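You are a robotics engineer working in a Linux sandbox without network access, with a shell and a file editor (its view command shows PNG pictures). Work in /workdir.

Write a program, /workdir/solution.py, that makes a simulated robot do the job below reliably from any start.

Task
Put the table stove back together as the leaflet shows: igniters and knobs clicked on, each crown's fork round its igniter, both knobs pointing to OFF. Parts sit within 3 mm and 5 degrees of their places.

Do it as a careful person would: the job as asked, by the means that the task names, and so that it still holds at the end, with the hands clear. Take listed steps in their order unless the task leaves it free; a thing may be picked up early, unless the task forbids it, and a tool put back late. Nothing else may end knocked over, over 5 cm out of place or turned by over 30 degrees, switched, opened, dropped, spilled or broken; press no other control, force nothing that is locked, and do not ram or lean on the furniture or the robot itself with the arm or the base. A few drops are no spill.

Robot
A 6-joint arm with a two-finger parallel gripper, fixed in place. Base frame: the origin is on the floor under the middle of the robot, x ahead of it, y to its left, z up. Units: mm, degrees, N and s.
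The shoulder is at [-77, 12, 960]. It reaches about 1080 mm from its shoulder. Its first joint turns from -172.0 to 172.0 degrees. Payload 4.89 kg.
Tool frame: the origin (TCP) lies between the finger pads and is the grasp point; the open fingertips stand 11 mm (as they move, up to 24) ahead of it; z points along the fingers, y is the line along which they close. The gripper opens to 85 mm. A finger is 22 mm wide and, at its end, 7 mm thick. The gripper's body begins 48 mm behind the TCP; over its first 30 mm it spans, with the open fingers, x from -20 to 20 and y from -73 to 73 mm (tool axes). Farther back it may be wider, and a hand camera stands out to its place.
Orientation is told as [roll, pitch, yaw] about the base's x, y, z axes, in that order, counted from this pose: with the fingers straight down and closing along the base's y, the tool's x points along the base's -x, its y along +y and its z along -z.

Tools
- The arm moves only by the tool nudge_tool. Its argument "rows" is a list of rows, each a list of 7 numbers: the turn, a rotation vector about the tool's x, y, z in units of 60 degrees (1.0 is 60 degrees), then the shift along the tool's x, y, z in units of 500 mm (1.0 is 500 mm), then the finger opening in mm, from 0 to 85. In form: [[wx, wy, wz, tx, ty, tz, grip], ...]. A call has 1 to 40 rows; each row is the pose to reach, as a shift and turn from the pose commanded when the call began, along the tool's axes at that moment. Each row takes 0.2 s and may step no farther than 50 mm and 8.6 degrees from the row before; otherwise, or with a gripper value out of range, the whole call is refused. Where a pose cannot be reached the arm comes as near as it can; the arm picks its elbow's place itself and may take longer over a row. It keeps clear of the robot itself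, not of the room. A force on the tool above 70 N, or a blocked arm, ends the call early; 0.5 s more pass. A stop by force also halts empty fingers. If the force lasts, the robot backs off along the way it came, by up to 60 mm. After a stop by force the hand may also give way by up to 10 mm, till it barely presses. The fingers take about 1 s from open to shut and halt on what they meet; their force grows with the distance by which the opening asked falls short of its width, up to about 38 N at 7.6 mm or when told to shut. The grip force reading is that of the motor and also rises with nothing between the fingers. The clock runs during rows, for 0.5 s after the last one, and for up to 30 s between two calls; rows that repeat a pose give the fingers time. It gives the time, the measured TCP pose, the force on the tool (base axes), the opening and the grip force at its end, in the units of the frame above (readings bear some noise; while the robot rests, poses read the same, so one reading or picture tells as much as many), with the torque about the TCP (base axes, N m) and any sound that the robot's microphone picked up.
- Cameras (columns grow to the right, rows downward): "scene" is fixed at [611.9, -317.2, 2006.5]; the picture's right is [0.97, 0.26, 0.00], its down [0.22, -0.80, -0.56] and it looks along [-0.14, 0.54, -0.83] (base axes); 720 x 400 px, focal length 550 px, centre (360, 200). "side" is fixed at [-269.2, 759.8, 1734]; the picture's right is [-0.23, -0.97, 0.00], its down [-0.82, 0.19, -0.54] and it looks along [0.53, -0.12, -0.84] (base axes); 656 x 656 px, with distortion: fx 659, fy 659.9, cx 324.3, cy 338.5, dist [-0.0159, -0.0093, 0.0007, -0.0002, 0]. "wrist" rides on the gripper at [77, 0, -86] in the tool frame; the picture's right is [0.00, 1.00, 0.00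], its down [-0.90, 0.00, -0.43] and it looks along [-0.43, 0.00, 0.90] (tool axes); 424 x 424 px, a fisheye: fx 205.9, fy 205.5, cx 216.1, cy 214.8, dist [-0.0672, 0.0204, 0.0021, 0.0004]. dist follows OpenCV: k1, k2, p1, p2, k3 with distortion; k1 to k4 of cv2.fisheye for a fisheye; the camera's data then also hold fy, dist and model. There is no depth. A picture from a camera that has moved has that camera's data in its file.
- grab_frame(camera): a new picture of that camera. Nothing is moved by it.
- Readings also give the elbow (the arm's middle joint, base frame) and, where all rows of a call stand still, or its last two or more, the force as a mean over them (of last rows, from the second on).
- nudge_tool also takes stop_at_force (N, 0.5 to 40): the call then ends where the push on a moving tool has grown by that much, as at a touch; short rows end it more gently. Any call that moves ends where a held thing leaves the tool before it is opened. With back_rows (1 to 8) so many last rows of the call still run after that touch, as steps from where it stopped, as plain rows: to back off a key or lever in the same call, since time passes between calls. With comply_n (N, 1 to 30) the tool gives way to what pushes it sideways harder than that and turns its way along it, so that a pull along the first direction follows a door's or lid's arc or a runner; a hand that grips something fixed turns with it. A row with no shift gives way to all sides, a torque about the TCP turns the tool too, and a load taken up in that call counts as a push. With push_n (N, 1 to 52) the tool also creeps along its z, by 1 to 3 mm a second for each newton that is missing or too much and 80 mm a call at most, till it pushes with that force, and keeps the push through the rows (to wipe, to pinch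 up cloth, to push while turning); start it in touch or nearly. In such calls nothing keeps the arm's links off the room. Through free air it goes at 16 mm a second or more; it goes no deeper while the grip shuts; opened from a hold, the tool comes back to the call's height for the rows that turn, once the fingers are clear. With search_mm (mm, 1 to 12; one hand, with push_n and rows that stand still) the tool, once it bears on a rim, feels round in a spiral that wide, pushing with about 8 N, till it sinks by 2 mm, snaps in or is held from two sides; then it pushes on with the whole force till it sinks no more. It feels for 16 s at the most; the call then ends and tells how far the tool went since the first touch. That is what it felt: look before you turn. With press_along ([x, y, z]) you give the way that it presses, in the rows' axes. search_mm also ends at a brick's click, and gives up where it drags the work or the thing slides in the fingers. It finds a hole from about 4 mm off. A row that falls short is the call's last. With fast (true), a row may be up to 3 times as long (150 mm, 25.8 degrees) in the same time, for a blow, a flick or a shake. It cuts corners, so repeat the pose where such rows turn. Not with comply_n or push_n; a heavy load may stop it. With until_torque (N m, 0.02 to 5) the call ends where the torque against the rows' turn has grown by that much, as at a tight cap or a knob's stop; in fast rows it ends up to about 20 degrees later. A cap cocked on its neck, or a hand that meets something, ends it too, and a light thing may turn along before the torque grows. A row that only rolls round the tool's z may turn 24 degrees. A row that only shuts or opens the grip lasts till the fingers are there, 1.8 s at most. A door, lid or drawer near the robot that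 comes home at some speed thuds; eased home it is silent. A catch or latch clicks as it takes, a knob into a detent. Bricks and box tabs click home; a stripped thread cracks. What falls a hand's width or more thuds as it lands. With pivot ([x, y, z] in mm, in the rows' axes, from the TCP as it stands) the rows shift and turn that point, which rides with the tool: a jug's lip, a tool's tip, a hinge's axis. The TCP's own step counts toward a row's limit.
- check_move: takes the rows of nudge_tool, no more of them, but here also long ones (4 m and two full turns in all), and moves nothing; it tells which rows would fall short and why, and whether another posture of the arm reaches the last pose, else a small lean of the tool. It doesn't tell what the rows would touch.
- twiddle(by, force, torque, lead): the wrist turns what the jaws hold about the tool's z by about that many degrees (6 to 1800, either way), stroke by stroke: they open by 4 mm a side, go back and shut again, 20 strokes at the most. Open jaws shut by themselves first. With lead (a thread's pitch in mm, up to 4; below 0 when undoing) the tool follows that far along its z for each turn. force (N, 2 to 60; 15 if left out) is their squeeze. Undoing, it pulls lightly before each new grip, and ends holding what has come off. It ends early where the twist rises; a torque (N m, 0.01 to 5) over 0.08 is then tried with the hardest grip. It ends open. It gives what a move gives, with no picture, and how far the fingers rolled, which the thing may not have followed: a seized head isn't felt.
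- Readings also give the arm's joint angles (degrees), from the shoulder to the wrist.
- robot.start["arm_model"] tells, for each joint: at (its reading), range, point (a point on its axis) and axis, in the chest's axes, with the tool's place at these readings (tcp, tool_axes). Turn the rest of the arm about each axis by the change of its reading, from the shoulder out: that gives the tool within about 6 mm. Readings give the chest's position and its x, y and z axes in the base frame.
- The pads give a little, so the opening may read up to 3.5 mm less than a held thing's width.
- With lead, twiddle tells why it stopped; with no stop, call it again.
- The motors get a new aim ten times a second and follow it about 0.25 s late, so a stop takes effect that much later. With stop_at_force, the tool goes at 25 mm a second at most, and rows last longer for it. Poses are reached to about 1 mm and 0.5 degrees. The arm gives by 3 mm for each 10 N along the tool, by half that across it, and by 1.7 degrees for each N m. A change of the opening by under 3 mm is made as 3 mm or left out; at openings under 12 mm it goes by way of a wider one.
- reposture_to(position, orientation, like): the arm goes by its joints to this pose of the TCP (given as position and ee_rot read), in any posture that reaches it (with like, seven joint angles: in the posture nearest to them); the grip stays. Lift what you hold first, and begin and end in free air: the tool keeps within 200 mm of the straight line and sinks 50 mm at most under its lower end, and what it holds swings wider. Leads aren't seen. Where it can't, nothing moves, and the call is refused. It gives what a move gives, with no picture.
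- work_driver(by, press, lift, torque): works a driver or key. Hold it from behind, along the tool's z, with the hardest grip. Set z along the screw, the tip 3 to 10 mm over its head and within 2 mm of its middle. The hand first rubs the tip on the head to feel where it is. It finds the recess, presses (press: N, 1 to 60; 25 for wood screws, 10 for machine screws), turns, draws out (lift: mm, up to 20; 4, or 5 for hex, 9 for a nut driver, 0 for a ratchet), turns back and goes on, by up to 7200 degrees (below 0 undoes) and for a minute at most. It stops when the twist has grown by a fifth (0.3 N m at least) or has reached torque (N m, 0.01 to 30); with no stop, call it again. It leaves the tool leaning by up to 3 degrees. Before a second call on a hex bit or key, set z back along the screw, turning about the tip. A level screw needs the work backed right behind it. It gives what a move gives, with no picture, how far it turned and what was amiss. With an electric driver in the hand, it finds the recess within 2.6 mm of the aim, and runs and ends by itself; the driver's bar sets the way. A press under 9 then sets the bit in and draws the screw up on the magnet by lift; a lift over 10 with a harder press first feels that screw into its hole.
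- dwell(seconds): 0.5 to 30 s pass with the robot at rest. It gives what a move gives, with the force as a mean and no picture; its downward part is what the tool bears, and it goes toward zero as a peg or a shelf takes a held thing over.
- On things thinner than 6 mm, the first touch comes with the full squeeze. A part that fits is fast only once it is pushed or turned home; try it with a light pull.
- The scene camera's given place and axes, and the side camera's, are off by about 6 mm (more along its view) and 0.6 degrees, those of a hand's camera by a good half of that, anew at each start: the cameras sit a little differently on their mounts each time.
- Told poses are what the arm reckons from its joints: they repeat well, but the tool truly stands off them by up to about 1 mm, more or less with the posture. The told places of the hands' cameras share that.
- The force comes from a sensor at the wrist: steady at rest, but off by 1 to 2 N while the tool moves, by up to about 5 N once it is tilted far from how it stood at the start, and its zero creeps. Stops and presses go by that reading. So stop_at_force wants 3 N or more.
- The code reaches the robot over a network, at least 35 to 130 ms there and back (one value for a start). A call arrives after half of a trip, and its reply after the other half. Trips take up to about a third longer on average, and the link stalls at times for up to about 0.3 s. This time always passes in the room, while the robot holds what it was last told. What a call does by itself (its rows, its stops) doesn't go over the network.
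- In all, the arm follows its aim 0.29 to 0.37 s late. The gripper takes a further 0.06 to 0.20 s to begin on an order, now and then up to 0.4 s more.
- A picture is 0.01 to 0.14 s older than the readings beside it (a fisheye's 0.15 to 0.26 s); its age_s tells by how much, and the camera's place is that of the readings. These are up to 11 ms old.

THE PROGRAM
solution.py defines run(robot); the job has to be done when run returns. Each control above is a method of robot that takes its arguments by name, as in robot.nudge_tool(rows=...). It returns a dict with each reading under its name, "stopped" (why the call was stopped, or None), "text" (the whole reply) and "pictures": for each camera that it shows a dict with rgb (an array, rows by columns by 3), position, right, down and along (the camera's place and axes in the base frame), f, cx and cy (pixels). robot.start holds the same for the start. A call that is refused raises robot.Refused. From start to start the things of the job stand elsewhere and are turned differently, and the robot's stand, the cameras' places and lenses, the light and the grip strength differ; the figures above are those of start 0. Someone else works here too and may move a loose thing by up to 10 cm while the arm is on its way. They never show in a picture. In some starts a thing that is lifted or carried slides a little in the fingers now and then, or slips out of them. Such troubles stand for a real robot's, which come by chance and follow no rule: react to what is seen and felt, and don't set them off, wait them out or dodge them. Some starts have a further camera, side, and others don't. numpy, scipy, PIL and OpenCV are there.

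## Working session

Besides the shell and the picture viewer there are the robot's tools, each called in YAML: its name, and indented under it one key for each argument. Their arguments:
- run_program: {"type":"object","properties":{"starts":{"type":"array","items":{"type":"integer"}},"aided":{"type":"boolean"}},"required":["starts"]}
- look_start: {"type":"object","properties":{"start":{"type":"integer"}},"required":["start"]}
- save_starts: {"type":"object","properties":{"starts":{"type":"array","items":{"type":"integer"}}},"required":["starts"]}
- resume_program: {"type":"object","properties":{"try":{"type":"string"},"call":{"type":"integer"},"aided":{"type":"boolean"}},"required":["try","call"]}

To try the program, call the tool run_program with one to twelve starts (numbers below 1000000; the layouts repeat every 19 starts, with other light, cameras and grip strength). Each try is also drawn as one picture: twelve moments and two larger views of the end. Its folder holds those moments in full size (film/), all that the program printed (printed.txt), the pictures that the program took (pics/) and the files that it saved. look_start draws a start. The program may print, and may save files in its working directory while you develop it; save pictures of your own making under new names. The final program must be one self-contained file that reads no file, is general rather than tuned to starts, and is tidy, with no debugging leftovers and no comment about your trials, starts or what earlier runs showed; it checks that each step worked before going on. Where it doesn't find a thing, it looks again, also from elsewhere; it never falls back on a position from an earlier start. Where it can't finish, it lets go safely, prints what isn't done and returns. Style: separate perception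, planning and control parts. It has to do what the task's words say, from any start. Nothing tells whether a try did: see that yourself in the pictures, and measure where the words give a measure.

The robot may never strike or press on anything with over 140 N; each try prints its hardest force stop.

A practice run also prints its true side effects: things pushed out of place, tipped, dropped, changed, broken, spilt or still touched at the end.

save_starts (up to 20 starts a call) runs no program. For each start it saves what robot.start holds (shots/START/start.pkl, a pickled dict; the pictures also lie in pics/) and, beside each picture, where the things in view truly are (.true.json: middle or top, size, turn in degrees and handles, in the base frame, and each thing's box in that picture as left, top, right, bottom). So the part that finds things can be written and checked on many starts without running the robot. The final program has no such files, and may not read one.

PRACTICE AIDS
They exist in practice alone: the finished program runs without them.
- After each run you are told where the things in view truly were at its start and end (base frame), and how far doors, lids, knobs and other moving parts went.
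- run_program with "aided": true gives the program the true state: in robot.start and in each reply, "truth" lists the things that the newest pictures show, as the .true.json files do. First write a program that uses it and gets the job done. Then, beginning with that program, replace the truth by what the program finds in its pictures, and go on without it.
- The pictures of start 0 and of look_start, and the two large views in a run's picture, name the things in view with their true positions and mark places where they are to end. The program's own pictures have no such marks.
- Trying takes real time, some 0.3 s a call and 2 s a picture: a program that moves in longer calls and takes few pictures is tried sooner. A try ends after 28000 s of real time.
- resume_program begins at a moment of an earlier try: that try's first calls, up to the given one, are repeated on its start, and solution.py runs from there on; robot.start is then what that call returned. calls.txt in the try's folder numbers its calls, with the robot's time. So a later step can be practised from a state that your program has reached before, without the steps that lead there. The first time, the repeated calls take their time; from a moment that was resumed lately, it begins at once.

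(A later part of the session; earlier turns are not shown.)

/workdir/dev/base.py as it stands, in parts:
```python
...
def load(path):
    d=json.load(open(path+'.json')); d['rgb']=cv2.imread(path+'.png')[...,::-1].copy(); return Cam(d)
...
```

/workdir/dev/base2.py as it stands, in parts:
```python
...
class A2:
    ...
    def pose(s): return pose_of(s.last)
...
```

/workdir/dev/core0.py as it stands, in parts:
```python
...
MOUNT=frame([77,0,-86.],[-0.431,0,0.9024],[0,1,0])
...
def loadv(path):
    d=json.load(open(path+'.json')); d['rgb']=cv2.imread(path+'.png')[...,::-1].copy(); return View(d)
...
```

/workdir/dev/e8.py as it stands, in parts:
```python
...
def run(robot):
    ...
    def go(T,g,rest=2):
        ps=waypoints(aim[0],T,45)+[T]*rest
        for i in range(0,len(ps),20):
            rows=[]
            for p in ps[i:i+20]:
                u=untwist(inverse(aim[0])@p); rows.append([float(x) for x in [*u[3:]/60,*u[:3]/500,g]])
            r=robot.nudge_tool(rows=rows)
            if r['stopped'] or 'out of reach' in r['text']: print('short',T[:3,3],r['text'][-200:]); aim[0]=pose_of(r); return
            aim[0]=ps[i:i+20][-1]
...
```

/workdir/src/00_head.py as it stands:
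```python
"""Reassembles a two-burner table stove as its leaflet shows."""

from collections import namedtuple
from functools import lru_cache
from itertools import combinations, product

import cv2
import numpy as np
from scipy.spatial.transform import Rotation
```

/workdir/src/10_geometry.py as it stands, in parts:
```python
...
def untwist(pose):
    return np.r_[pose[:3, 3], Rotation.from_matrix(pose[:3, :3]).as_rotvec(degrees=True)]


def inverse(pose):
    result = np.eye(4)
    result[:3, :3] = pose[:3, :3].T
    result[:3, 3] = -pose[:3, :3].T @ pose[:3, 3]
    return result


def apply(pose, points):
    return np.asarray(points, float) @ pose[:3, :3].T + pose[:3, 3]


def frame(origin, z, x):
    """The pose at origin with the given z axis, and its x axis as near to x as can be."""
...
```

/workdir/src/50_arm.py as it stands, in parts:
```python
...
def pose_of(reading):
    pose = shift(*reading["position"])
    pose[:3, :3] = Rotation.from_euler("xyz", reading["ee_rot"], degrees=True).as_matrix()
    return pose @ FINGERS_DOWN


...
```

run_program:
  starts: [23,24,25,26,27,28,29,30]
  aided: true

```text
start 23: the program ran to its end; ended at 77 s after 65 calls; force stops 0; side effects: none; picture: runs/012_start23/film.png
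truly, at the start (base frame, mm): table stove middle [529.0, 543.0, 778.0], turned -45.0 degrees; drip ring middle [186.0, 780.0, 754.0], turned -45.0 degrees; mixer tube middle [258.0, 842.0, 761.0], turned 75.0 degrees; large burner crown middle [360.0, 736.0, 758.0], turned -140.0 degrees; large burner cap middle [414.0, 811.0, 756.0], turned -139.0 degrees; pan support middle [371.0, 962.0, 777.0], turned 134.0 degrees; drip ring middle [766.0, 200.0, 754.0], turned -45.0 degrees; mixer tube middle [564.0, 286.0, 753.0], turned -40.0 degrees; small burner crown middle [701.0, 312.0, 758.0], turned 111.0 degrees; small burner cap middle [809.0, 441.0, 756.0], turned -139.0 degrees; pan support middle [956.0, 321.0, 776.0], turned 116.0 degrees; igniter middle [501.0, 815.0, 750.0], turned -11.0 degrees; stove knob middle [239.0, 602.0, 759.0], turned -116.0 degrees; igniter middle [840.0, 480.0, 753.0], turned -25.0 degrees; stove knob middle [631.0, 232.0, 761.0], turned 74.0 degrees
truly, at the end (base frame, mm): table stove middle [529.0, 543.0, 778.0], turned -45.0 degrees; drip ring middle [186.0, 780.0, 754.0], turned -45.0 degrees; mixer tube middle [258.0, 842.0, 761.0], turned 75.0 degrees; large burner crown middle [360.0, 736.0, 758.0], turned -140.0 degrees; large burner cap middle [414.0, 811.0, 756.0], turned -139.0 degrees; pan support middle [371.0, 962.0, 777.0], turned 134.0 degrees; drip ring middle [766.0, 200.0, 754.0], turned -45.0 degrees; mixer tube middle [564.0, 286.0, 753.0], turned -40.0 degrees; small burner crown middle [701.0, 312.0, 758.0], turned 111.0 degrees; small burner cap middle [809.0, 441.0, 756.0], turned -139.0 degrees; pan support middle [956.0, 321.0, 776.0], turned 116.0 degrees; igniter middle [501.0, 815.0, 750.0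], turned -11.0 degrees; stove knob middle [239.0, 602.0, 759.0], turned -116.0 degrees; igniter middle [840.0, 480.0, 753.0], turned -25.0 degrees; stove knob middle [631.0, 232.0, 761.0], turned 74.0 degrees; blue drying board middle [794.0, 299.0, 748.0], turned -45.0 degrees
short [ 274.44155877  882.41125497 1030.        ]  short by 41.0 mm and 0.0 degrees)
joints allow a turn about the tool's z of: [150.0, -190.0]
chest position: [-0.1, -0.1, 960.0]
chest axes: [[1.0, 0.0001, 0.0], [-0.0001, 1.0, 0.0], [0.0, 0.0, 1.0]]
short [548.15263069 831.63218023 867.        ] ulder); short by 33.0 mm and 0.0 degrees)
joints allow a turn about the tool's z of: [230.0, -110.0]
chest position: [-0.1, -0.1, 960.0]
chest axes: [[1.0, 0.0, 0.0], [0.0, 1.0, 0.0], [0.0, 0.0, 1.0]]
short [501. 815. 900.] ulder); short by 34.0 mm and 0.0 degrees)
joints allow a turn about the tool's z of: [230.0, -110.0]
chest position: [-0.1, -0.1, 960.0]
chest axes: [[1.0, 0.0, 0.0], [0.0, 1.0, 0.0], [0.0, 0.0, 1.0]]
short [818.31187176 525.05136061 900.        ]  short by 10.0 mm and 2.0 degrees)
joints allow a turn about the tool's z of: [180.0, -160.0]
chest position: [-0.1, -0.1, 960.0]
chest axes: [[1.0, -0.0002, 0.0], [0.0002, 1.0, 0.0], [0.0, 0.0, 1.0]]
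short [818.31187176 525.05136061 864.        ] ulder); short by 28.0 mm and 5.0 degrees)
joints allow a turn about the tool's z of: [170.0, -170.0]
chest position: [-0.1, -0.1, 960.0]
chest axes: [[1.0, 0.0, 0.0], [0.0, 1.0, 0.0], [0.0, 0.0, 1.0]]
short [840. 480. 900.] ulder); short by 35.0 mm and 0.0 degrees)
joints allow a turn about the tool's z of: [170.0, -170.0]
chest position: [-0.1, -0.1, 960.0]
chest axes: [[1.0, 0.0, 0.0], [0.0, 1.0, 0.0], [0.0, 0.0, 1.0]]

start 24: the program ran to its end; ended at 82 s after 65 calls; force stops 0; side effects: none; picture: runs/012_start24/film.png
truly, at the start (base frame, mm): table stove middle [458.0, 614.0, 778.0], turned -45.0 degrees; drip ring middle [115.0, 851.0, 754.0], turned -45.0 degrees; mixer tube middle [225.0, 762.0, 761.0], turned -45.0 degrees; large burner crown middle [291.0, 831.0, 758.0], turned -9.0 degrees; large burner cap middle [389.0, 938.0, 756.0], turned 64.0 degrees; pan support middle [237.0, 973.0, 777.0], turned -45.0 degrees; drip ring middle [702.0, 236.0, 754.0], turned 88.0 degrees; mixer tube middle [605.0, 390.0, 761.0], turned 149.0 degrees; small burner crown middle [655.0, 429.0, 758.0], turned -45.0 degrees; small burner cap middle [753.0, 527.0, 756.0], turned -45.0 degrees; pan support middle [895.0, 411.0, 775.0], turned -144.0 degrees; igniter middle [207.0, 816.0, 753.0], turned 98.0 degrees; stove knob middle [177.0, 721.0, 761.0], turned -80.0 degrees; igniter middle [682.0, 500.0, 753.0], turned 67.0 degrees; stove knob middle [492.0, 340.0, 758.0], turned -133.0 degrees
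truly, at the end (base frame, mm): table stove middle [458.0, 614.0, 778.0], turned -45.0 degrees; drip ring middle [115.0, 851.0, 754.0], turned -45.0 degrees; mixer tube middle [225.0, 762.0, 761.0], turned -45.0 degrees; large burner crown middle [291.0, 831.0, 758.0], turned -9.0 degrees; large burner cap middle [389.0, 938.0, 756.0], turned 64.0 degrees; pan support middle [237.0, 973.0, 777.0], turned -45.0 degrees; drip ring middle [702.0, 236.0, 754.0], turned 88.0 degrees; mixer tube middle [605.0, 390.0, 761.0], turned 149.0 degrees; small burner crown middle [655.0, 429.0, 758.0], turned -45.0 degrees; small burner cap middle [753.0, 527.0, 756.0], turned -45.0 degrees; pan support middle [895.0, 411.0, 775.0], turned -144.0 degrees; igniter middle [207.0, 816.0, 753.0], turned 98.0 degrees; stove knob middle [177.0, 721.0, 761.0], turned -80.0 degrees; igniter middle [682.0, 500.0, 753.0], turned 67.0 degrees; stove knob middle [492.0, 340.0, 758.0], turned -133.0 degrees; blue drying board middle [723.0, 370.0, 748.0], turned -45.0 degrees
short [ 203.44155877  953.41125497 1030.        ] oulder); short by 21.0 mm and 0.0 degrees)
joints allow a turn about the tool's z of: [150.0, -190.0]
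chest position: [0.0, -0.1, 960.0]
chest axes: [[1.0, 0.0, 0.0], [0.0, 1.0, 0.0], [0.0, 0.0, 1.0]]

start 25: the program ran to its end; ended at 73 s after 65 calls; force stops 0; side effects: none; picture: runs/012_start25/film.png
truly, at the start (base frame, mm): table stove middle [423.0, 508.0, 778.0], turned -45.0 degrees; drip ring middle [80.0, 745.0, 754.0], turned -45.0 degrees; mixer tube middle [177.0, 666.0, 761.0], turned 73.0 degrees; large burner crown middle [240.0, 707.0, 758.0], turned -45.0 degrees; large burner cap middle [366.0, 817.0, 756.0], turned 179.0 degrees; pan support middle [231.0, 894.0, 777.0], turned -134.0 degrees; drip ring middle [660.0, 165.0, 754.0], turned -45.0 degrees; mixer tube middle [551.0, 139.0, 753.0], turned 40.0 degrees; small burner crown middle [591.0, 311.0, 758.0], turned 100.0 degrees; small burner cap middle [711.0, 433.0, 756.0], turned -29.0 degrees; pan support middle [823.0, 267.0, 777.0], turned -139.0 degrees; igniter middle [278.0, 786.0, 753.0], turned 93.0 degrees; stove knob middle [133.0, 570.0, 760.0], turned -171.0 degrees; igniter middle [761.0, 389.0, 753.0], turned 143.0 degrees; stove knob middle [493.0, 199.0, 758.0], turned 121.0 degrees; blue drying board middle [688.0, 264.0, 748.0], turned -45.0 degrees
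truly, at the end (base frame, mm): table stove middle [423.0, 508.0, 778.0], turned -45.0 degrees; drip ring middle [80.0, 745.0, 754.0], turned -45.0 degrees; mixer tube middle [177.0, 666.0, 761.0], turned 73.0 degrees; large burner crown middle [240.0, 707.0, 758.0], turned -45.0 degrees; large burner cap middle [366.0, 817.0, 756.0], turned 179.0 degrees; pan support middle [231.0, 894.0, 777.0], turned -134.0 degrees; drip ring middle [660.0, 165.0, 754.0], turned -45.0 degrees; mixer tube middle [551.0, 139.0, 753.0], turned 40.0 degrees; small burner crown middle [591.0, 311.0, 758.0], turned 100.0 degrees; small burner cap middle [711.0, 433.0, 756.0], turned -29.0 degrees; pan support middle [823.0, 267.0, 777.0], turned -139.0 degrees; igniter middle [278.0, 786.0, 753.0], turned 93.0 degrees; stove knob middle [133.0, 570.0, 760.0], turned -171.0 degrees; igniter middle [761.0, 389.0, 753.0], turned 143.0 degrees; stove knob middle [493.0, 199.0, 758.0], turned 121.0 degrees; blue drying board middle [688.0, 264.0, 748.0], turned -45.0 degrees

start 26: the program ran to its end; ended at 77 s after 65 calls; force stops 0; side effects: none; picture: runs/012_start26/film.png
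truly, at the start (base frame, mm): table stove middle [387.0, 472.0, 778.0], turned -45.0 degrees; drip ring middle [45.0, 709.0, 754.0], turned -45.0 degrees; mixer tube middle [154.0, 621.0, 761.0], turned -45.0 degrees; large burner crown middle [205.0, 672.0, 758.0], turned -45.0 degrees; large burner cap middle [315.0, 762.0, 756.0], turned 65.0 degrees; pan support middle [192.0, 863.0, 777.0], turned 42.0 degrees; drip ring middle [615.0, 86.0, 754.0], turned -162.0 degrees; mixer tube middle [496.0, 244.0, 761.0], turned 112.0 degrees; small burner crown middle [585.0, 288.0, 758.0], turned -45.0 degrees; small burner cap middle [656.0, 442.0, 752.0], turned 110.0 degrees; pan support middle [827.0, 322.0, 775.0], turned -139.0 degrees; igniter middle [260.0, 660.0, 753.0], turned 45.0 degrees; stove knob middle [109.0, 542.0, 761.0], turned 99.0 degrees; igniter middle [685.0, 383.0, 753.0], turned 5.0 degrees; stove knob middle [476.0, 168.0, 761.0], turned -148.0 degrees; grey drying board middle [144.0, 738.0, 748.0], turned -45.0 degrees
truly, at the end (base frame, mm): table stove middle [387.0, 472.0, 778.0], turned -45.0 degrees; drip ring middle [45.0, 709.0, 754.0], turned -45.0 degrees; mixer tube middle [154.0, 621.0, 761.0], turned -45.0 degrees; large burner crown middle [205.0, 672.0, 758.0], turned -45.0 degrees; large burner cap middle [315.0, 762.0, 756.0], turned 65.0 degrees; pan support middle [192.0, 863.0, 777.0], turned 42.0 degrees; drip ring middle [615.0, 86.0, 754.0], turned -162.0 degrees; mixer tube middle [496.0, 244.0, 761.0], turned 112.0 degrees; small burner crown middle [585.0, 288.0, 758.0], turned -45.0 degrees; small burner cap middle [656.0, 442.0, 752.0], turned 110.0 degrees; pan support middle [827.0, 322.0, 775.0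], turned -139.0 degrees; igniter middle [260.0, 660.0, 753.0], turned 45.0 degrees; stove knob middle [109.0, 542.0, 761.0], turned 99.0 degrees; igniter middle [685.0, 383.0, 753.0], turned 5.0 degrees; stove knob middle [476.0, 168.0, 761.0], turned -148.0 degrees; blue drying board middle [653.0, 228.0, 748.0], turned -45.0 degrees

start 27: the program ran to its end; ended at 80 s after 65 calls; force stops 0; side effects: none; picture: runs/012_start27/film.png
truly, at the start (base frame, mm): table stove middle [493.0, 508.0, 778.0], turned -45.0 degrees; drip ring middle [150.0, 745.0, 754.0], turned -45.0 degrees; mixer tube middle [385.0, 725.0, 761.0], turned -30.0 degrees; large burner crown middle [281.0, 696.0, 758.0], turned -51.0 degrees; large burner cap middle [468.0, 806.0, 753.0], turned -170.0 degrees; pan support middle [273.0, 867.0, 777.0], turned -45.0 degrees; drip ring middle [730.0, 165.0, 754.0], turned -45.0 degrees; mixer tube middle [643.0, 213.0, 761.0], turned -175.0 degrees; small burner crown middle [691.0, 323.0, 758.0], turned -45.0 degrees; small burner cap middle [798.0, 446.0, 756.0], turned 172.0 degrees; pan support middle [885.0, 301.0, 777.0], turned -99.0 degrees; igniter middle [345.0, 767.0, 753.0], turned 93.0 degrees; stove knob middle [233.0, 610.0, 761.0], turned 136.0 degrees; igniter middle [712.0, 376.0, 753.0], turned 131.0 degrees; stove knob middle [559.0, 229.0, 761.0], turned -92.0 degrees; blue drying board middle [759.0, 264.0, 748.0], turned -45.0 degrees
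truly, at the end (base frame, mm): table stove middle [493.0, 508.0, 778.0], turned -45.0 degrees; drip ring middle [150.0, 745.0, 754.0], turned -45.0 degrees; mixer tube middle [385.0, 725.0, 761.0], turned -30.0 degrees; large burner crown middle [281.0, 696.0, 758.0], turned -51.0 degrees; large burner cap middle [468.0, 806.0, 753.0], turned -170.0 degrees; pan support middle [273.0, 867.0, 777.0], turned -45.0 degrees; drip ring middle [730.0, 165.0, 754.0], turned -45.0 degrees; mixer tube middle [643.0, 213.0, 761.0], turned -175.0 degrees; small burner crown middle [691.0, 323.0, 758.0], turned -45.0 degrees; small burner cap middle [798.0, 446.0, 756.0], turned 172.0 degrees; pan support middle [885.0, 301.0, 777.0], turned -99.0 degrees; igniter middle [345.0, 767.0, 753.0], turned 93.0 degrees; stove knob middle [233.0, 610.0, 761.0], turned 136.0 degrees; igniter middle [712.0, 376.0, 753.0], turned 131.0 degrees; stove knob middle [559.0, 229.0, 761.0], turned -92.0 degrees; blue drying board middle [759.0, 264.0, 748.0], turned -45.0 degrees
short [313.09288645 896.8757503  910.        ] ; short by 34.0 mm and 0.0 degrees)
joints allow a turn about the tool's z of: [230.0, -110.0]
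chest position: [-0.1, 0.1, 960.0]
chest axes: [[1.0, -0.0001, 0.0], [0.0001, 1.0, 0.0], [0.0, 0.0, 1.0]]
short [438.66803639 846.49241794 900.        ] oulder); short by 11.0 mm and 7.0 degrees)
joints allow a turn about the tool's z of: [160.0, -180.0]
chest position: [-0.1, 0.1, 960.0]
chest axes: [[1.0, 0.0, 0.0], [0.0, 1.0, 0.0], [0.0, 0.0, 1.0]]
short [438.66803639 846.49241794 880.        ]  by 9.0 mm and 3.0 degrees)
joints allow a turn about the tool's z of: [160.0, -180.0]
chest position: [-0.2, -0.0, 960.0]
chest axes: [[1.0, 0.0, 0.0001], [0.0, 1.0, 0.0001], [-0.0001, -0.0001, 1.0]]

start 28: the program ran to its end; ended at 76 s after 65 calls; force stops 0; side effects: none; picture: runs/012_start28/film.png
truly, at the start (base frame, mm): table stove middle [387.0, 543.0, 778.0], turned -45.0 degrees; drip ring middle [44.0, 780.0, 754.0], turned -45.0 degrees; mixer tube middle [154.0, 692.0, 761.0], turned -45.0 degrees; large burner crown middle [205.0, 743.0, 758.0], turned -45.0 degrees; large burner cap middle [344.0, 859.0, 753.0], turned -177.0 degrees; pan support middle [167.0, 902.0, 777.0], turned -45.0 degrees; drip ring middle [602.0, 163.0, 754.0], turned -96.0 degrees; mixer tube middle [536.0, 310.0, 761.0], turned -45.0 degrees; small burner crown middle [585.0, 359.0, 758.0], turned -45.0 degrees; small burner cap middle [672.0, 472.0, 756.0], turned -151.0 degrees; pan support middle [843.0, 292.0, 775.0], turned -74.0 degrees; igniter middle [275.0, 783.0, 753.0], turned -86.0 degrees; stove knob middle [142.0, 553.0, 753.0], turned -38.0 degrees; igniter middle [586.0, 422.0, 753.0], turned -26.0 degrees; stove knob middle [510.0, 262.0, 761.0], turned -131.0 degrees; blue drying board middle [653.0, 299.0, 748.0], turned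 -45.0 degrees
truly, at the end (base frame, mm): table stove middle [386.0, 544.0, 778.0], turned -45.0 degrees; drip ring middle [44.0, 780.0, 754.0], turned -45.0 degrees; mixer tube middle [154.0, 692.0, 761.0], turned -45.0 degrees; large burner crown middle [205.0, 743.0, 758.0], turned -45.0 degrees; large burner cap middle [344.0, 859.0, 753.0], turned -177.0 degrees; pan support middle [167.0, 902.0, 777.0], turned -45.0 degrees; drip ring middle [602.0, 163.0, 754.0], turned -96.0 degrees; mixer tube middle [536.0, 310.0, 761.0], turned -45.0 degrees; small burner crown middle [585.0, 359.0, 758.0], turned -45.0 degrees; small burner cap middle [672.0, 472.0, 756.0], turned -151.0 degrees; pan support middle [843.0, 292.0, 775.0], turned -74.0 degrees; igniter middle [275.0, 783.0, 753.0], turned -86.0 degrees; stove knob middle [142.0, 553.0, 753.0], turned -38.0 degrees; igniter middle [586.0, 422.0, 753.0], turned -26.0 degrees; stove knob middle [510.0, 262.0, 761.0], turned -131.0 degrees; blue drying board middle [653.0, 299.0, 748.0], turned -45.0 degrees
short [ 132.44155877  882.41125497 1030.        ] ; short by 28.0 mm and 0.0 degrees)
joints allow a turn about the tool's z of: [140.0, -200.0]
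chest position: [-0.0, 0.1, 960.0]
chest axes: [[1.0, 0.0001, 0.0], [-0.0001, 1.0, 0.0], [0.0, 0.0, 1.0]]

start 29: the program ran to its end; ended at 78 s after 65 calls; force stops 0; side effects: none; picture: runs/012_start29/film.png
truly, at the start (base frame, mm): table stove middle [485.0, 523.0, 778.0], turned 50.0 degrees; drip ring middle [150.0, 745.0, 754.0], turned -45.0 degrees; mixer tube middle [241.0, 654.0, 761.0], turned 79.0 degrees; large burner crown middle [311.0, 707.0, 758.0], turned -45.0 degrees; large burner cap middle [430.0, 810.0, 756.0], turned 135.0 degrees; pan support middle [273.0, 867.0, 777.0], turned -45.0 degrees; drip ring middle [717.0, 187.0, 754.0], turned -41.0 degrees; mixer tube middle [561.0, 296.0, 753.0], turned -165.0 degrees; small burner crown middle [691.0, 323.0, 758.0], turned -45.0 degrees; small burner cap middle [763.0, 451.0, 756.0], turned -9.0 degrees; pan support middle [902.0, 394.0, 775.0], turned 35.0 degrees; igniter middle [315.0, 605.0, 745.0], turned -113.0 degrees; stove knob middle [206.0, 593.0, 761.0], turned -71.0 degrees; igniter middle [738.0, 378.0, 762.0], turned -45.0 degrees; stove knob middle [557.0, 212.0, 759.0], turned -129.0 degrees
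truly, at the end (base frame, mm): table stove middle [485.0, 523.0, 778.0], turned 50.0 degrees; drip ring middle [150.0, 745.0, 754.0], turned -45.0 degrees; mixer tube middle [241.0, 654.0, 761.0], turned 79.0 degrees; large burner crown middle [311.0, 707.0, 758.0], turned -45.0 degrees; large burner cap middle [430.0, 810.0, 756.0], turned 135.0 degrees; pan support middle [273.0, 867.0, 777.0], turned -45.0 degrees; drip ring middle [717.0, 187.0, 754.0], turned -41.0 degrees; mixer tube middle [561.0, 296.0, 753.0], turned -165.0 degrees; small burner crown middle [691.0, 323.0, 758.0], turned -45.0 degrees; small burner cap middle [763.0, 451.0, 756.0], turned -9.0 degrees; pan support middle [902.0, 394.0, 775.0], turned 35.0 degrees; igniter middle [315.0, 605.0, 745.0], turned -113.0 degrees; stove knob middle [206.0, 593.0, 761.0], turned -71.0 degrees; igniter middle [738.0, 378.0, 762.0], turned -45.0 degrees; stove knob middle [557.0, 212.0, 759.0], turned -129.0 degrees; blue drying board middle [759.0, 264.0, 748.0], turned -45.0 degrees
short [917.11708253 441.65998128 900.        ] ulder); short by 20.0 mm and 2.0 degrees)
joints allow a turn about the tool's z of: [140.0, -200.0]
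chest position: [-0.1, -0.0, 960.1]
chest axes: [[1.0, 0.0, 0.0], [0.0, 1.0, 0.0], [0.0, 0.0, 1.0]]
short [917.11708253 441.65998128 915.        ] ulder); short by 29.0 mm and 3.0 degrees)
joints allow a turn about the tool's z of: [140.0, -200.0]
chest position: [-0.1, -0.0, 960.1]
chest axes: [[1.0, 0.0, 0.0], [0.0, 1.0, 0.0], [0.0, 0.0, 1.0]]
short [902. 394. 847.] ulder); short by 43.0 mm and 0.0 degrees)
joints allow a turn about the tool's z of: [140.0, -200.0]
chest position: [-0.1, -0.0, 960.1]
chest axes: [[1.0, 0.0, 0.0], [0.0, 1.0, 0.0], [0.0, 0.0, 1.0]]

start 30: the program ran to its end; ended at 81 s after 65 calls; force stops 0; side effects: none; picture: runs/012_start30/film.png
truly, at the start (base frame, mm): table stove middle [529.0, 543.0, 778.0], turned -45.0 degrees; drip ring middle [186.0, 780.0, 754.0], turned -45.0 degrees; mixer tube middle [296.0, 692.0, 761.0], turned -45.0 degrees; large burner crown middle [346.0, 742.0, 758.0], turned -45.0 degrees; large burner cap middle [442.0, 838.0, 756.0], turned -45.0 degrees; pan support middle [308.0, 902.0, 777.0], turned -45.0 degrees; drip ring middle [737.0, 184.0, 754.0], turned -124.0 degrees; mixer tube middle [677.0, 310.0, 761.0], turned -45.0 degrees; small burner crown middle [726.0, 359.0, 758.0], turned -45.0 degrees; small burner cap middle [815.0, 429.0, 756.0], turned -112.0 degrees; pan support middle [921.0, 320.0, 777.0], turned -107.0 degrees; igniter middle [399.0, 788.0, 762.0], turned -45.0 degrees; stove knob middle [247.0, 651.0, 761.0], turned -80.0 degrees; igniter middle [782.0, 492.0, 751.0], turned 173.0 degrees; stove knob middle [616.0, 258.0, 761.0], turned -145.0 degrees; grey drying board middle [285.0, 808.0, 748.0], turned -45.0 degrees
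truly, at the end (base frame, mm): table stove middle [529.0, 543.0, 778.0], turned -45.0 degrees; drip ring middle [186.0, 780.0, 754.0], turned -45.0 degrees; mixer tube middle [296.0, 692.0, 761.0], turned -45.0 degrees; large burner crown middle [346.0, 742.0, 758.0], turned -45.0 degrees; large burner cap middle [442.0, 838.0, 756.0], turned -45.0 degrees; pan support middle [308.0, 902.0, 777.0], turned -45.0 degrees; drip ring middle [737.0, 184.0, 754.0], turned -124.0 degrees; mixer tube middle [677.0, 310.0, 761.0], turned -45.0 degrees; small burner crown middle [726.0, 359.0, 758.0], turned -45.0 degrees; small burner cap middle [815.0, 429.0, 756.0], turned -112.0 degrees; pan support middle [921.0, 320.0, 777.0], turned -107.0 degrees; igniter middle [399.0, 788.0, 762.0], turned -45.0 degrees; stove knob middle [247.0, 651.0, 761.0], turned -80.0 degrees; igniter middle [782.0, 492.0, 751.0], turned 173.0 degrees; stove knob middle [616.0, 258.0, 761.0], turned -145.0 degrees; blue drying board middle [794.0, 299.0, 748.0], turned -45.0 degrees
short [ 274.44155877  882.41125497 1030.        ] ; short by 41.0 mm and 0.0 degrees)
joints allow a turn about the tool's z of: [150.0, -190.0]
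chest position: [-0.0, 0.1, 959.9]
chest axes: [[1.0, 0.0001, 0.0], [-0.0001, 1.0, 0.0], [0.0, 0.0, 1.0]]
```

```bash
cd /workdir; sed -i "s/print('short',T\[:3,3\],r\['text'\]\[-200:\]); //" dev/e8.py; cat src/00_head.py src/10_geometry.py src/50_arm.py dev/e8.py > solution.py; cd dev; cat > c2.py <<'E'
exec(open('core0.py').read())
R=pickle.load(open('../runs/011_start19/recs.pkl','rb'))
print(R[1].keys(),R[1]['text'])
print({tuple(np.round(pickle.load(open(f'../shots/{i}/start.pkl','rb'))['chest position'])) for i in range(19)})
E
python3 c2.py | cut -c1-600
```

```text
dict_keys(['stopped', 'text', 'taken', 'truth', 'pictures', 'tag']) taken
{(np.float64(-0.0), np.float64(0.0), np.float64(960.0))}
```

run_program:
  starts: [31,32,33,34,35,36,37]
  aided: true

```text
start 31: the program ran to its end; ended at 78 s after 65 calls; force stops 0; side effects: none; picture: runs/013_start31/film.png
truly, at the start (base frame, mm): table stove middle [423.0, 578.0, 778.0], turned -45.0 degrees; drip ring middle [80.0, 815.0, 754.0], turned -45.0 degrees; mixer tube middle [189.0, 727.0, 761.0], turned -45.0 degrees; large burner crown middle [268.0, 797.0, 758.0], turned -53.0 degrees; large burner cap middle [336.0, 873.0, 756.0], turned -45.0 degrees; pan support middle [249.0, 990.0, 777.0], turned 35.0 degrees; drip ring middle [633.0, 209.0, 754.0], turned 45.0 degrees; mixer tube middle [571.0, 345.0, 761.0], turned -45.0 degrees; small burner crown middle [620.0, 394.0, 758.0], turned -45.0 degrees; small burner cap middle [730.0, 473.0, 756.0], turned -21.0 degrees; pan support middle [805.0, 358.0, 777.0], turned 31.0 degrees; igniter middle [419.0, 853.0, 745.0], turned 125.0 degrees; stove knob middle [170.0, 672.0, 761.0], turned 35.0 degrees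; igniter middle [654.0, 458.0, 753.0], turned -26.0 degrees; stove knob middle [530.0, 297.0, 761.0], turned -10.0 degrees
truly, at the end (base frame, mm): table stove middle [423.0, 578.0, 778.0], turned -45.0 degrees; drip ring middle [80.0, 815.0, 754.0], turned -45.0 degrees; mixer tube middle [189.0, 727.0, 761.0], turned -45.0 degrees; large burner crown middle [201.0, 837.0, 758.0], turned -57.0 degrees; large burner cap middle [336.0, 873.0, 756.0], turned -45.0 degrees; pan support middle [249.0, 990.0, 777.0], turned 35.0 degrees; drip ring middle [633.0, 209.0, 754.0], turned 45.0 degrees; mixer tube middle [571.0, 345.0, 761.0], turned -45.0 degrees; small burner crown middle [620.0, 394.0, 758.0], turned -45.0 degrees; small burner cap middle [730.0, 473.0, 756.0], turned -21.0 degrees; pan support middle [805.0, 358.0, 777.0], turned 31.0 degrees; igniter middle [419.0, 853.0, 745.0], turned 125.0 degrees; stove knob middle [170.0, 672.0, 761.0], turned 35.0 degrees; igniter middle [654.0, 458.0, 753.0], turned -26.0 degrees; stove knob middle [530.0, 297.0, 761.0], turned -10.0 degrees; blue drying board middle [688.0, 335.0, 748.0], turned -45.0 degrees

start 32: the program ran to its end; ended at 81 s after 65 calls; force stops 1, the hardest at 70 N; side effects: none; picture: runs/013_start32/film.png
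truly, at the start (base frame, mm): table stove middle [423.0, 508.0, 778.0], turned -45.0 degrees; drip ring middle [80.0, 745.0, 754.0], turned -45.0 degrees; mixer tube middle [265.0, 780.0, 761.0], turned -27.0 degrees; large burner crown middle [240.0, 707.0, 758.0], turned -45.0 degrees; large burner cap middle [364.0, 827.0, 756.0], turned 41.0 degrees; pan support middle [202.0, 867.0, 777.0], turned -45.0 degrees; drip ring middle [692.0, 169.0, 754.0], turned -123.0 degrees; mixer tube middle [572.0, 265.0, 761.0], turned -177.0 degrees; small burner crown middle [620.0, 323.0, 758.0], turned -45.0 degrees; small burner cap middle [718.0, 421.0, 756.0], turned -45.0 degrees; pan support middle [798.0, 337.0, 777.0], turned -136.0 degrees; igniter middle [210.0, 638.0, 753.0], turned 63.0 degrees; stove knob middle [414.0, 769.0, 753.0], turned 143.0 degrees; igniter middle [686.0, 452.0, 753.0], turned 119.0 degrees; stove knob middle [530.0, 226.0, 761.0], turned -10.0 degrees
truly, at the end (base frame, mm): table stove middle [423.0, 508.0, 778.0], turned -45.0 degrees; drip ring middle [80.0, 745.0, 754.0], turned -45.0 degrees; mixer tube middle [265.0, 780.0, 761.0], turned -27.0 degrees; large burner crown middle [240.0, 707.0, 758.0], turned -45.0 degrees; large burner cap middle [364.0, 827.0, 756.0], turned 41.0 degrees; pan support middle [202.0, 867.0, 777.0], turned -45.0 degrees; drip ring middle [692.0, 169.0, 754.0], turned -123.0 degrees; mixer tube middle [572.0, 265.0, 761.0], turned -177.0 degrees; small burner crown middle [620.0, 323.0, 758.0], turned -45.0 degrees; small burner cap middle [718.0, 421.0, 756.0], turned -45.0 degrees; pan support middle [798.0, 337.0, 777.0], turned -136.0 degrees; igniter middle [210.0, 638.0, 753.0],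 turned 63.0 degrees; stove knob middle [414.0, 769.0, 753.0], turned 143.0 degrees; igniter middle [686.0, 452.0, 753.0], turned 119.0 degrees; stove knob middle [530.0, 226.0, 761.0], turned -10.0 degrees; blue drying board middle [688.0, 264.0, 748.0], turned -45.0 degrees

start 33: the program ran to its end; ended at 76 s after 65 calls; force stops 0; side effects: none; picture: runs/013_start33/film.png
truly, at the start (base frame, mm): table stove middle [458.0, 472.0, 778.0], turned -45.0 degrees; drip ring middle [115.0, 709.0, 754.0], turned -45.0 degrees; mixer tube middle [225.0, 621.0, 761.0], turned -45.0 degrees; large burner crown middle [276.0, 672.0, 758.0], turned -45.0 degrees; large burner cap middle [345.0, 750.0, 756.0], turned -172.0 degrees; pan support middle [238.0, 832.0, 777.0], turned -45.0 degrees; drip ring middle [687.0, 83.0, 754.0], turned -130.0 degrees; mixer tube middle [636.0, 211.0, 761.0], turned -87.0 degrees; small burner crown middle [655.0, 288.0, 758.0], turned -45.0 degrees; small burner cap middle [716.0, 380.0, 756.0], turned -140.0 degrees; pan support middle [915.0, 235.0, 775.0], turned -24.0 degrees; igniter middle [281.0, 609.0, 753.0], turned -54.0 degrees; stove knob middle [163.0, 593.0, 761.0], turned 135.0 degrees; igniter middle [746.0, 323.0, 753.0], turned 55.0 degrees; stove knob middle [548.0, 150.0, 759.0], turned 173.0 degrees; grey drying board middle [214.0, 738.0, 748.0], turned -45.0 degrees
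truly, at the end (base frame, mm): table stove middle [458.0, 472.0, 778.0], turned -45.0 degrees; drip ring middle [115.0, 709.0, 754.0], turned -45.0 degrees; mixer tube middle [225.0, 621.0, 761.0], turned -45.0 degrees; large burner crown middle [276.0, 672.0, 758.0], turned -45.0 degrees; large burner cap middle [345.0, 750.0, 756.0], turned -172.0 degrees; pan support middle [238.0, 832.0, 777.0], turned -45.0 degrees; drip ring middle [687.0, 83.0, 754.0], turned -130.0 degrees; mixer tube middle [636.0, 211.0, 761.0], turned -87.0 degrees; small burner crown middle [655.0, 288.0, 758.0], turned -45.0 degrees; small burner cap middle [716.0, 380.0, 756.0], turned -140.0 degrees; pan support middle [915.0, 235.0, 775.0], turned -24.0 degrees; stove knob middle [163.0, 593.0, 761.0], turned 135.0 degrees; igniter middle [746.0, 323.0, 753.0], turned 55.0 degrees; stove knob middle [548.0, 150.0, 759.0], turned 173.0 degrees; blue drying board middle [723.0, 228.0, 748.0], turned -45.0 degrees

start 34: the program ran to its end; ended at 79 s after 65 calls; force stops 0; side effects: none; picture: runs/013_start34/film.png
truly, at the start (base frame, mm): table stove middle [558.0, 160.0, 778.0], turned -90.0 degrees; drip ring middle [483.0, 570.0, 754.0], turned -90.0 degrees; mixer tube middle [489.0, 403.0, 761.0], turned 101.0 degrees; large burner crown middle [570.0, 430.0, 758.0], turned -90.0 degrees; large burner cap middle [740.0, 369.0, 752.0], turned -76.0 degrees; pan support middle [713.0, 557.0, 777.0], turned 175.0 degrees; drip ring middle [483.0, -250.0, 754.0], turned -90.0 degrees; mixer tube middle [498.0, -110.0, 761.0], turned -90.0 degrees; small burner crown middle [567.0, -110.0, 758.0], turned -90.0 degrees; small burner cap middle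 [693.0, -114.0, 756.0], turned 125.0 degrees; pan support middle [711.0, -267.0, 777.0], turned 101.0 degrees; igniter middle [648.0, 411.0, 753.0], turned 27.0 degrees; stove knob middle [397.0, 440.0, 760.0], turned -45.0 degrees; igniter middle [639.0, -105.0, 762.0], turned -90.0 degrees; stove knob middle [388.0, -67.0, 758.0], turned 35.0 degrees; blue drying board middle [573.0, -200.0, 748.0], turned -90.0 degrees
truly, at the end (base frame, mm): table stove middle [558.0, 160.0, 778.0], turned -90.0 degrees; drip ring middle [483.0, 570.0, 754.0], turned -90.0 degrees; mixer tube middle [489.0, 403.0, 761.0], turned 101.0 degrees; large burner crown middle [570.0, 430.0, 758.0], turned -90.0 degrees; large burner cap middle [740.0, 369.0, 752.0], turned -76.0 degrees; pan support middle [713.0, 557.0, 777.0], turned 175.0 degrees; drip ring middle [483.0, -250.0, 754.0], turned -90.0 degrees; mixer tube middle [498.0, -110.0, 761.0], turned -90.0 degrees; small burner crown middle [567.0, -110.0, 758.0], turned -90.0 degrees; small burner cap middle [693.0, -114.0, 756.0], turned 125.0 degrees; pan support middle [711.0, -267.0, 777.0], turned 101.0 degrees; igniter middle [648.0, 411.0, 753.0], turned 27.0 degrees; stove knob middle [397.0, 440.0, 760.0], turned -45.0 degrees; igniter middle [639.0, -105.0, 762.0], turned -90.0 degrees; stove knob middle [388.0, -67.0, 758.0], turned 35.0 degrees; blue drying board middle [573.0, -200.0, 748.0], turned -90.0 degrees

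start 35: the program ran to its end; ended at 77 s after 65 calls; force stops 0; side effects: none; picture: runs/013_start35/film.png
truly, at the start (base frame, mm): table stove middle [387.0, 614.0, 778.0], turned -45.0 degrees; drip ring middle [44.0, 851.0, 754.0], turned -45.0 degrees; mixer tube middle [154.0, 762.0, 761.0], turned -45.0 degrees; large burner crown middle [205.0, 813.0, 758.0], turned -45.0 degrees; large burner cap middle [324.0, 908.0, 756.0], turned -66.0 degrees; pan support middle [167.0, 973.0, 777.0], turned -45.0 degrees; drip ring middle [587.0, 255.0, 754.0], turned -139.0 degrees; mixer tube middle [536.0, 381.0, 761.0], turned -45.0 degrees; small burner crown middle [618.0, 416.0, 758.0], turned 127.0 degrees; small burner cap middle [682.0, 527.0, 756.0], turned -45.0 degrees; pan support middle [844.0, 418.0, 774.0], turned -73.0 degrees; igniter middle [225.0, 888.0, 753.0], turned -32.0 degrees; stove knob middle [94.0, 704.0, 761.0], turned 32.0 degrees; igniter middle [711.0, 470.0, 753.0], turned 19.0 degrees; stove knob middle [562.0, 455.0, 761.0], turned -39.0 degrees; blue drying board middle [653.0, 370.0, 748.0], turned -45.0 degrees
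truly, at the end (base frame, mm): table stove middle [387.0, 614.0, 778.0], turned -45.0 degrees; drip ring middle [44.0, 851.0, 754.0], turned -45.0 degrees; mixer tube middle [154.0, 762.0, 761.0], turned -45.0 degrees; large burner crown middle [205.0, 813.0, 758.0], turned -45.0 degrees; large burner cap middle [324.0, 908.0, 756.0], turned -66.0 degrees; pan support middle [167.0, 973.0, 777.0], turned -45.0 degrees; drip ring middle [587.0, 255.0, 754.0], turned -139.0 degrees; mixer tube middle [536.0, 381.0, 761.0], turned -45.0 degrees; small burner crown middle [618.0, 416.0, 758.0], turned 127.0 degrees; small burner cap middle [682.0, 527.0, 756.0], turned -45.0 degrees; pan support middle [844.0, 418.0, 774.0], turned -73.0 degrees; igniter middle [225.0, 888.0, 753.0], turned -32.0 degrees; stove knob middle [94.0, 704.0, 761.0], turned 32.0 degrees; igniter middle [711.0, 470.0, 753.0], turned 19.0 degrees; stove knob middle [562.0, 455.0, 761.0], turned -39.0 degrees; blue drying board middle [653.0, 370.0, 748.0], turned -45.0 degrees

start 36: the program ran to its end; ended at 82 s after 65 calls; force stops 0; side effects: none; picture: runs/013_start36/film.png
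truly, at the start (base frame, mm): table stove middle [423.0, 508.0, 778.0], turned -45.0 degrees; drip ring middle [80.0, 745.0, 754.0], turned -45.0 degrees; mixer tube middle [157.0, 683.0, 761.0], turned 10.0 degrees; large burner crown middle [240.0, 707.0, 758.0], turned -45.0 degrees; large burner cap middle [336.0, 803.0, 756.0], turned -45.0 degrees; pan support middle [236.0, 901.0, 777.0], turned 146.0 degrees; drip ring middle [660.0, 165.0, 754.0], turned -45.0 degrees; mixer tube middle [571.0, 274.0, 761.0], turned -45.0 degrees; small burner crown middle [620.0, 323.0, 758.0], turned -45.0 degrees; small burner cap middle [680.0, 414.0, 756.0], turned -83.0 degrees; pan support middle [827.0, 330.0, 777.0], turned 66.0 degrees; igniter middle [309.0, 741.0, 753.0], turned 61.0 degrees; stove knob middle [141.0, 615.0, 761.0], turned -80.0 degrees; igniter middle [686.0, 299.0, 753.0], turned -173.0 degrees; stove knob middle [552.0, 222.0, 761.0], turned -171.0 degrees; blue drying board middle [688.0, 264.0, 748.0], turned -45.0 degrees
truly, at the end (base frame, mm): table stove middle [423.0, 508.0, 778.0], turned -45.0 degrees; drip ring middle [80.0, 745.0, 754.0], turned -45.0 degrees; mixer tube middle [157.0, 683.0, 761.0], turned 10.0 degrees; large burner crown middle [240.0, 707.0, 758.0], turned -45.0 degrees; large burner cap middle [336.0, 803.0, 756.0], turned -45.0 degrees; pan support middle [236.0, 901.0, 777.0], turned 146.0 degrees; drip ring middle [660.0, 165.0, 754.0], turned -45.0 degrees; mixer tube middle [571.0, 274.0, 761.0], turned -45.0 degrees; small burner crown middle [620.0, 323.0, 758.0], turned -45.0 degrees; small burner cap middle [680.0, 414.0, 756.0], turned -83.0 degrees; pan support middle [827.0, 330.0, 777.0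], turned 66.0 degrees; igniter middle [309.0, 741.0, 753.0], turned 61.0 degrees; stove knob middle [141.0, 615.0, 761.0], turned -80.0 degrees; igniter middle [686.0, 299.0, 753.0], turned -173.0 degrees; stove knob middle [552.0, 222.0, 761.0], turned -171.0 degrees; blue drying board middle [688.0, 264.0, 748.0], turned -45.0 degrees

start 37: the program ran to its end; ended at 78 s after 65 calls; force stops 0; side effects: none; picture: runs/013_start37/film.png
truly, at the start (base frame, mm): table stove middle [493.0, 579.0, 778.0], turned -45.0 degrees; drip ring middle [162.0, 805.0, 754.0], turned 127.0 degrees; mixer tube middle [260.0, 727.0, 761.0], turned -45.0 degrees; large burner crown middle [311.0, 778.0, 758.0], turned -45.0 degrees; large burner cap middle [406.0, 873.0, 756.0], turned -45.0 degrees; pan support middle [273.0, 938.0, 777.0], turned -45.0 degrees; drip ring middle [730.0, 236.0, 754.0], turned -45.0 degrees; mixer tube middle [624.0, 342.0, 761.0], turned 91.0 degrees; small burner crown middle [691.0, 394.0, 758.0], turned -45.0 degrees; small burner cap middle [766.0, 552.0, 752.0], turned 160.0 degrees; pan support middle [922.0, 372.0, 776.0], turned -176.0 degrees; igniter middle [343.0, 847.0, 753.0], turned 73.0 degrees; stove knob middle [223.0, 687.0, 761.0], turned -23.0 degrees; igniter middle [787.0, 420.0, 753.0], turned 0.0 degrees; stove knob middle [604.0, 269.0, 761.0], turned -152.0 degrees; blue drying board middle [759.0, 335.0, 748.0], turned -45.0 degrees
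truly, at the end (base frame, mm): table stove middle [493.0, 579.0, 778.0], turned -45.0 degrees; drip ring middle [162.0, 805.0, 754.0], turned 127.0 degrees; mixer tube middle [260.0, 727.0, 761.0], turned -45.0 degrees; large burner crown middle [311.0, 778.0, 758.0], turned -45.0 degrees; large burner cap middle [406.0, 873.0, 756.0], turned -45.0 degrees; pan support middle [273.0, 938.0, 777.0], turned -45.0 degrees; drip ring middle [730.0, 236.0, 754.0], turned -45.0 degrees; mixer tube middle [624.0, 342.0, 761.0], turned 91.0 degrees; small burner crown middle [691.0, 394.0, 758.0], turned -45.0 degrees; small burner cap middle [766.0, 552.0, 752.0], turned 160.0 degrees; pan support middle [922.0, 372.0, 776.0], turned -176.0 degrees; igniter middle [343.0, 847.0, 753.0], turned 73.0 degrees; stove knob middle [223.0, 687.0, 761.0], turned -23.0 degrees; igniter middle [787.0, 420.0, 753.0], turned 0.0 degrees; stove knob middle [604.0, 269.0, 761.0], turned -152.0 degrees; blue drying board middle [759.0, 335.0, 748.0], turned -45.0 degrees
```

```bash
cd /workdir/dev; cat > c3.py <<'E'
exec(open('core0.py').read()); exec(open('../src/50_arm.py').read())
np.set_printoptions(precision=2,suppress=True,linewidth=200)
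for n,p,e in [('008',[540.8,228.8,775.7],[-0.3,-0.1,44.8]),('011',[540.7,228.8,805.5],[-0.1,-0.1,44.9]),('019',[374.4,535.6,829.8],[-0.1,-0.1,44.9]),('034',[-26.5,779,797.6],[0,-0.1,44.9]),('056',[465.8,309.5,815.6],[0,0.1,44.9]),('081',[520.3,364.4,806.1],[0,0,44.9]),('133',[62.7,868,848.2],[0,0.3,44.7]),('000',[-30.7,504.7,1025.5],[0.1,0,0.1])]:
    v=loadv(f'../runs/009_start0/pics/{n}_wrist'); print(n,untwist(inverse(pose_of({'position':p,'ee_rot':e}))@v.pose))
E
python3 c3.py; grep -n -i "force\|stop" ../runs/013_start32/calls.txt | head -5 | cut -c1-300; head -5 ../runs/013_start32/calls.txt | cut -c1-200
```

```text
008 [ 77.13  -0.65 -86.93 -19.95 -19.8   88.32]
011 [ 76.99  -0.36 -86.93 -19.96 -19.81  88.37]
019 [ 77.13  -0.64 -86.93 -19.98 -19.81  88.39]
034 [ 77.06  -0.56 -87.13 -19.95 -19.83  88.37]
056 [ 77.51  -0.28 -86.86 -19.95 -19.89  88.37]
081 [ 77.    -0.49 -86.7  -19.9  -19.81  88.4 ]
133 [ 77.18  -0.9  -87.2  -19.95 -19.78  88.33]
000 [ 76.4   -0.62 -86.7  -19.91 -19.93  88.31]
1 0.9 s nudge_tool
2 3.2 s nudge_tool
3 3.4 s grab_frame
4 5.1 s nudge_tool
5 5.2 s grab_frame
```

View /workdir/runs/013_start32/film.png

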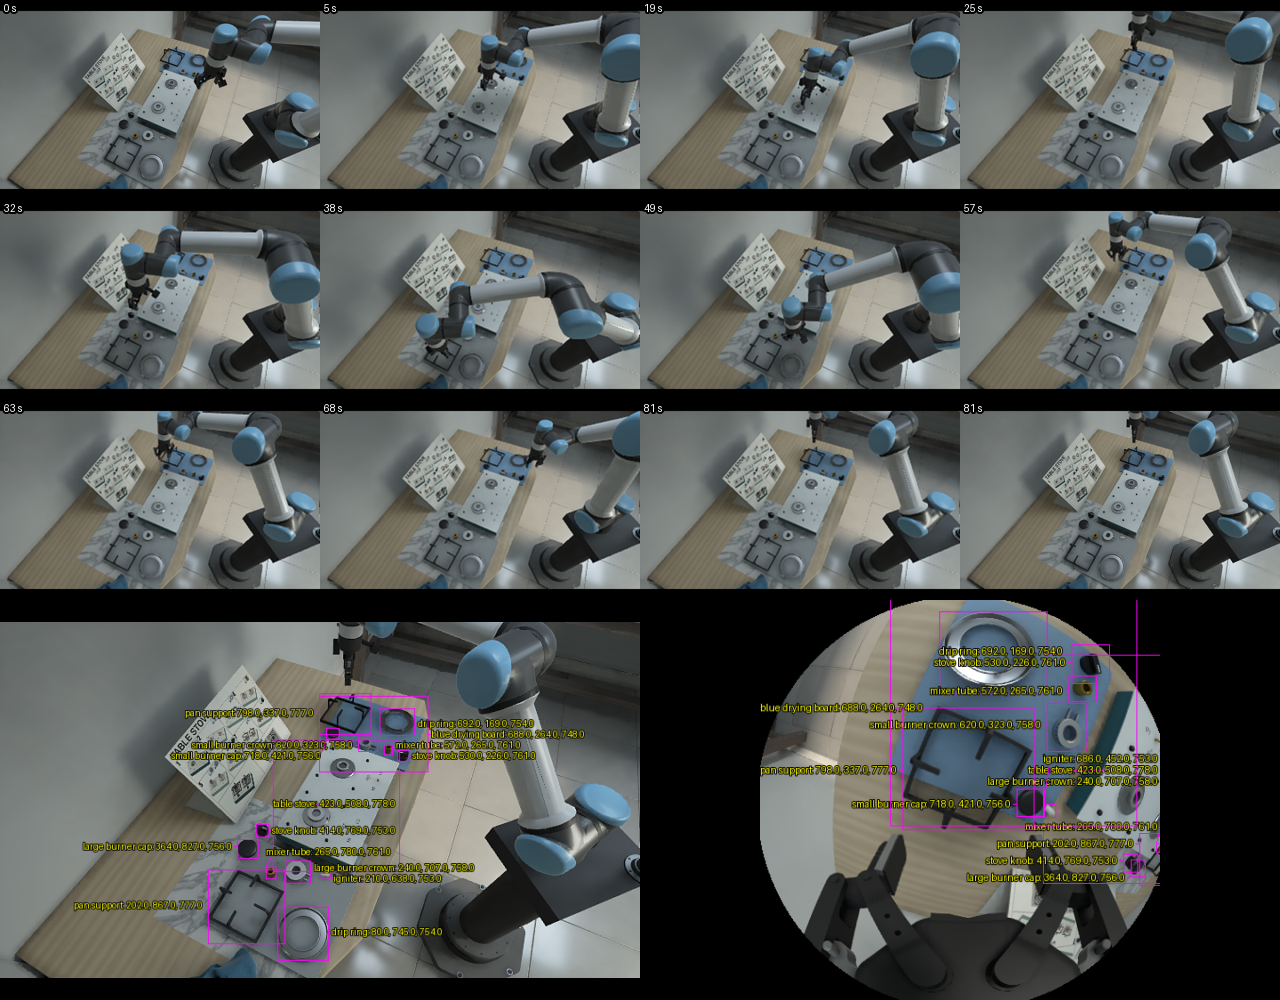

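```bash
cd /workdir/dev; cat > c3.py <<'E'
exec(open('core0.py').read()); exec(open('../src/50_arm.py').read())
import re
np.set_printoptions(precision=2,suppress=True,linewidth=200)
L=[('009','008',[540.8,228.8,775.7],[-0.3,-0.1,44.8]),('009','011',[540.7,228.8,805.5],[-0.1,-0.1,44.9]),('009','019',[374.4,535.6,829.8],[-0.1,-0.1,44.9]),('009','034',[-26.5,779,797.6],[0,-0.1,44.9]),('009','133',[62.7,868,848.2],[0,0.3,44.7]),('009','000',[-30.7,504.7,1025.5],[0.1,0,0.1]),
('008','008',[562.2,440,774.3],[-.2,0,-58]),('008','011',[562.0,439.7,864.5],[.1,0,-58]),('008','025',[269.6,470.5,825.5],[0.1,50.1,-44.7]),('008','027',[269.2,470.1,865.6],[0,50.1,-44.7]),('008','033',[243.7,497.1,832.9],[-.4,-39.6,-44.9]),('008','044',[256.3,482.5,838.9],[-.2,.2,45.2])]
for r,n,p,e in L:
    v=loadv(f'../runs/{r}_start0/pics/{n}_wrist'); T=pose_of({'position':p,'ee_rot':e}); T2=v.pose@inverse(MOUNT); print(n,e,T2[:3,3]-T[:3,3],untwist(inverse(T)@T2)[3:])
print(open('../runs/008_start0/pics/044_wrist.json').read())
R=pickle.load(open('../runs/013_start32/recs.pkl','rb'))
for r in R[12:]:
    p=r['pictures']['wrist']; T=frame(p['position'],p['along'],p['right'])@inverse(MOUNT); t=r['tag'][1]
    print(r['tag'][0],t['name'],apply(inverse(T),[*t['centre'][:2],t['foot_top_z'][1]]).round(),end='; ')
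E
python3 c3.py
```

```text
008 [-0.3, -0.1, 44.8] [-0.   -0.59  0.69] [-0.07  0.18 -0.09]
011 [-0.1, -0.1, 44.9] [-0.06 -0.3   0.7 ] [-0.09  0.17 -0.04]
019 [-0.1, -0.1, 44.9] [ 0.04 -0.59  0.71] [-0.1   0.16 -0.03]
034 [0, -0.1, 44.9] [ 0.07 -0.5   0.92] [-0.07  0.16 -0.04]
133 [0, 0.3, 44.7] [ 0.12 -0.79  0.93] [-0.09  0.2  -0.09]
000 [0.1, 0, 0.1] [ 0.41 -0.56  0.53] [ 0.03  0.13 -0.08]
008 [-0.2, 0, -58] [ 0.27 -0.86  0.67] [ 0.1   0.03 -0.06]
011 [0.1, 0, -58] [ 0.1  -0.75  0.66] [ 0.14  0.03 -0.07]
025 [0.1, 50.1, -44.7] [ 0.05 -0.8   0.69] [0.17 0.11 0.04]
027 [0, 50.1, -44.7] [-0.04 -0.79  0.48] [0.1  0.07 0.05]
033 [-0.4, -39.6, -44.9] [ 0.07 -0.61  0.6 ] [ 0.12  0.11 -0.1 ]
044 [-0.2, 0.2, 45.2] [ 0.14 -0.41  0.75] [-0.03  0.21 -0.08]
{"position": [202.5, 428.0, 926.2], "right": [-0.7105, 0.7037, -0.0031], "down": [0.6362, 0.6442, 0.4245], "along": [0.3007, 0.2997, -0.9054], "f": 205.9, "cx": 216.1, "cy": 214.8, "fy": 205.5, "dist": [-0.0672, 0.0204, 0.0021, 0.0004], "model": "fisheye", "age_s": 0.218}
A pan support [  0. -50. 105.]; B pan support [  0.  49. 105.]; C pan support [ 0.  0. 37.]; A igniter [  0. -51. 105.]; B igniter [ -0.  49. 105.]; C igniter [-0. 20. 66.]; A igniter [ -0. -52. 102.]; B igniter [  0.  48. 102.]; C igniter [ 0. -2. 34.]; A stove knob [  1. -51. 101.]; B stove knob [ -0.  49. 101.]; C stove knob [-0. -1. 34.]; A pan support [  2. -50. 101.]; B pan support [  1.  50. 101.]; C pan support [ 2. -0. 33.]; 
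```

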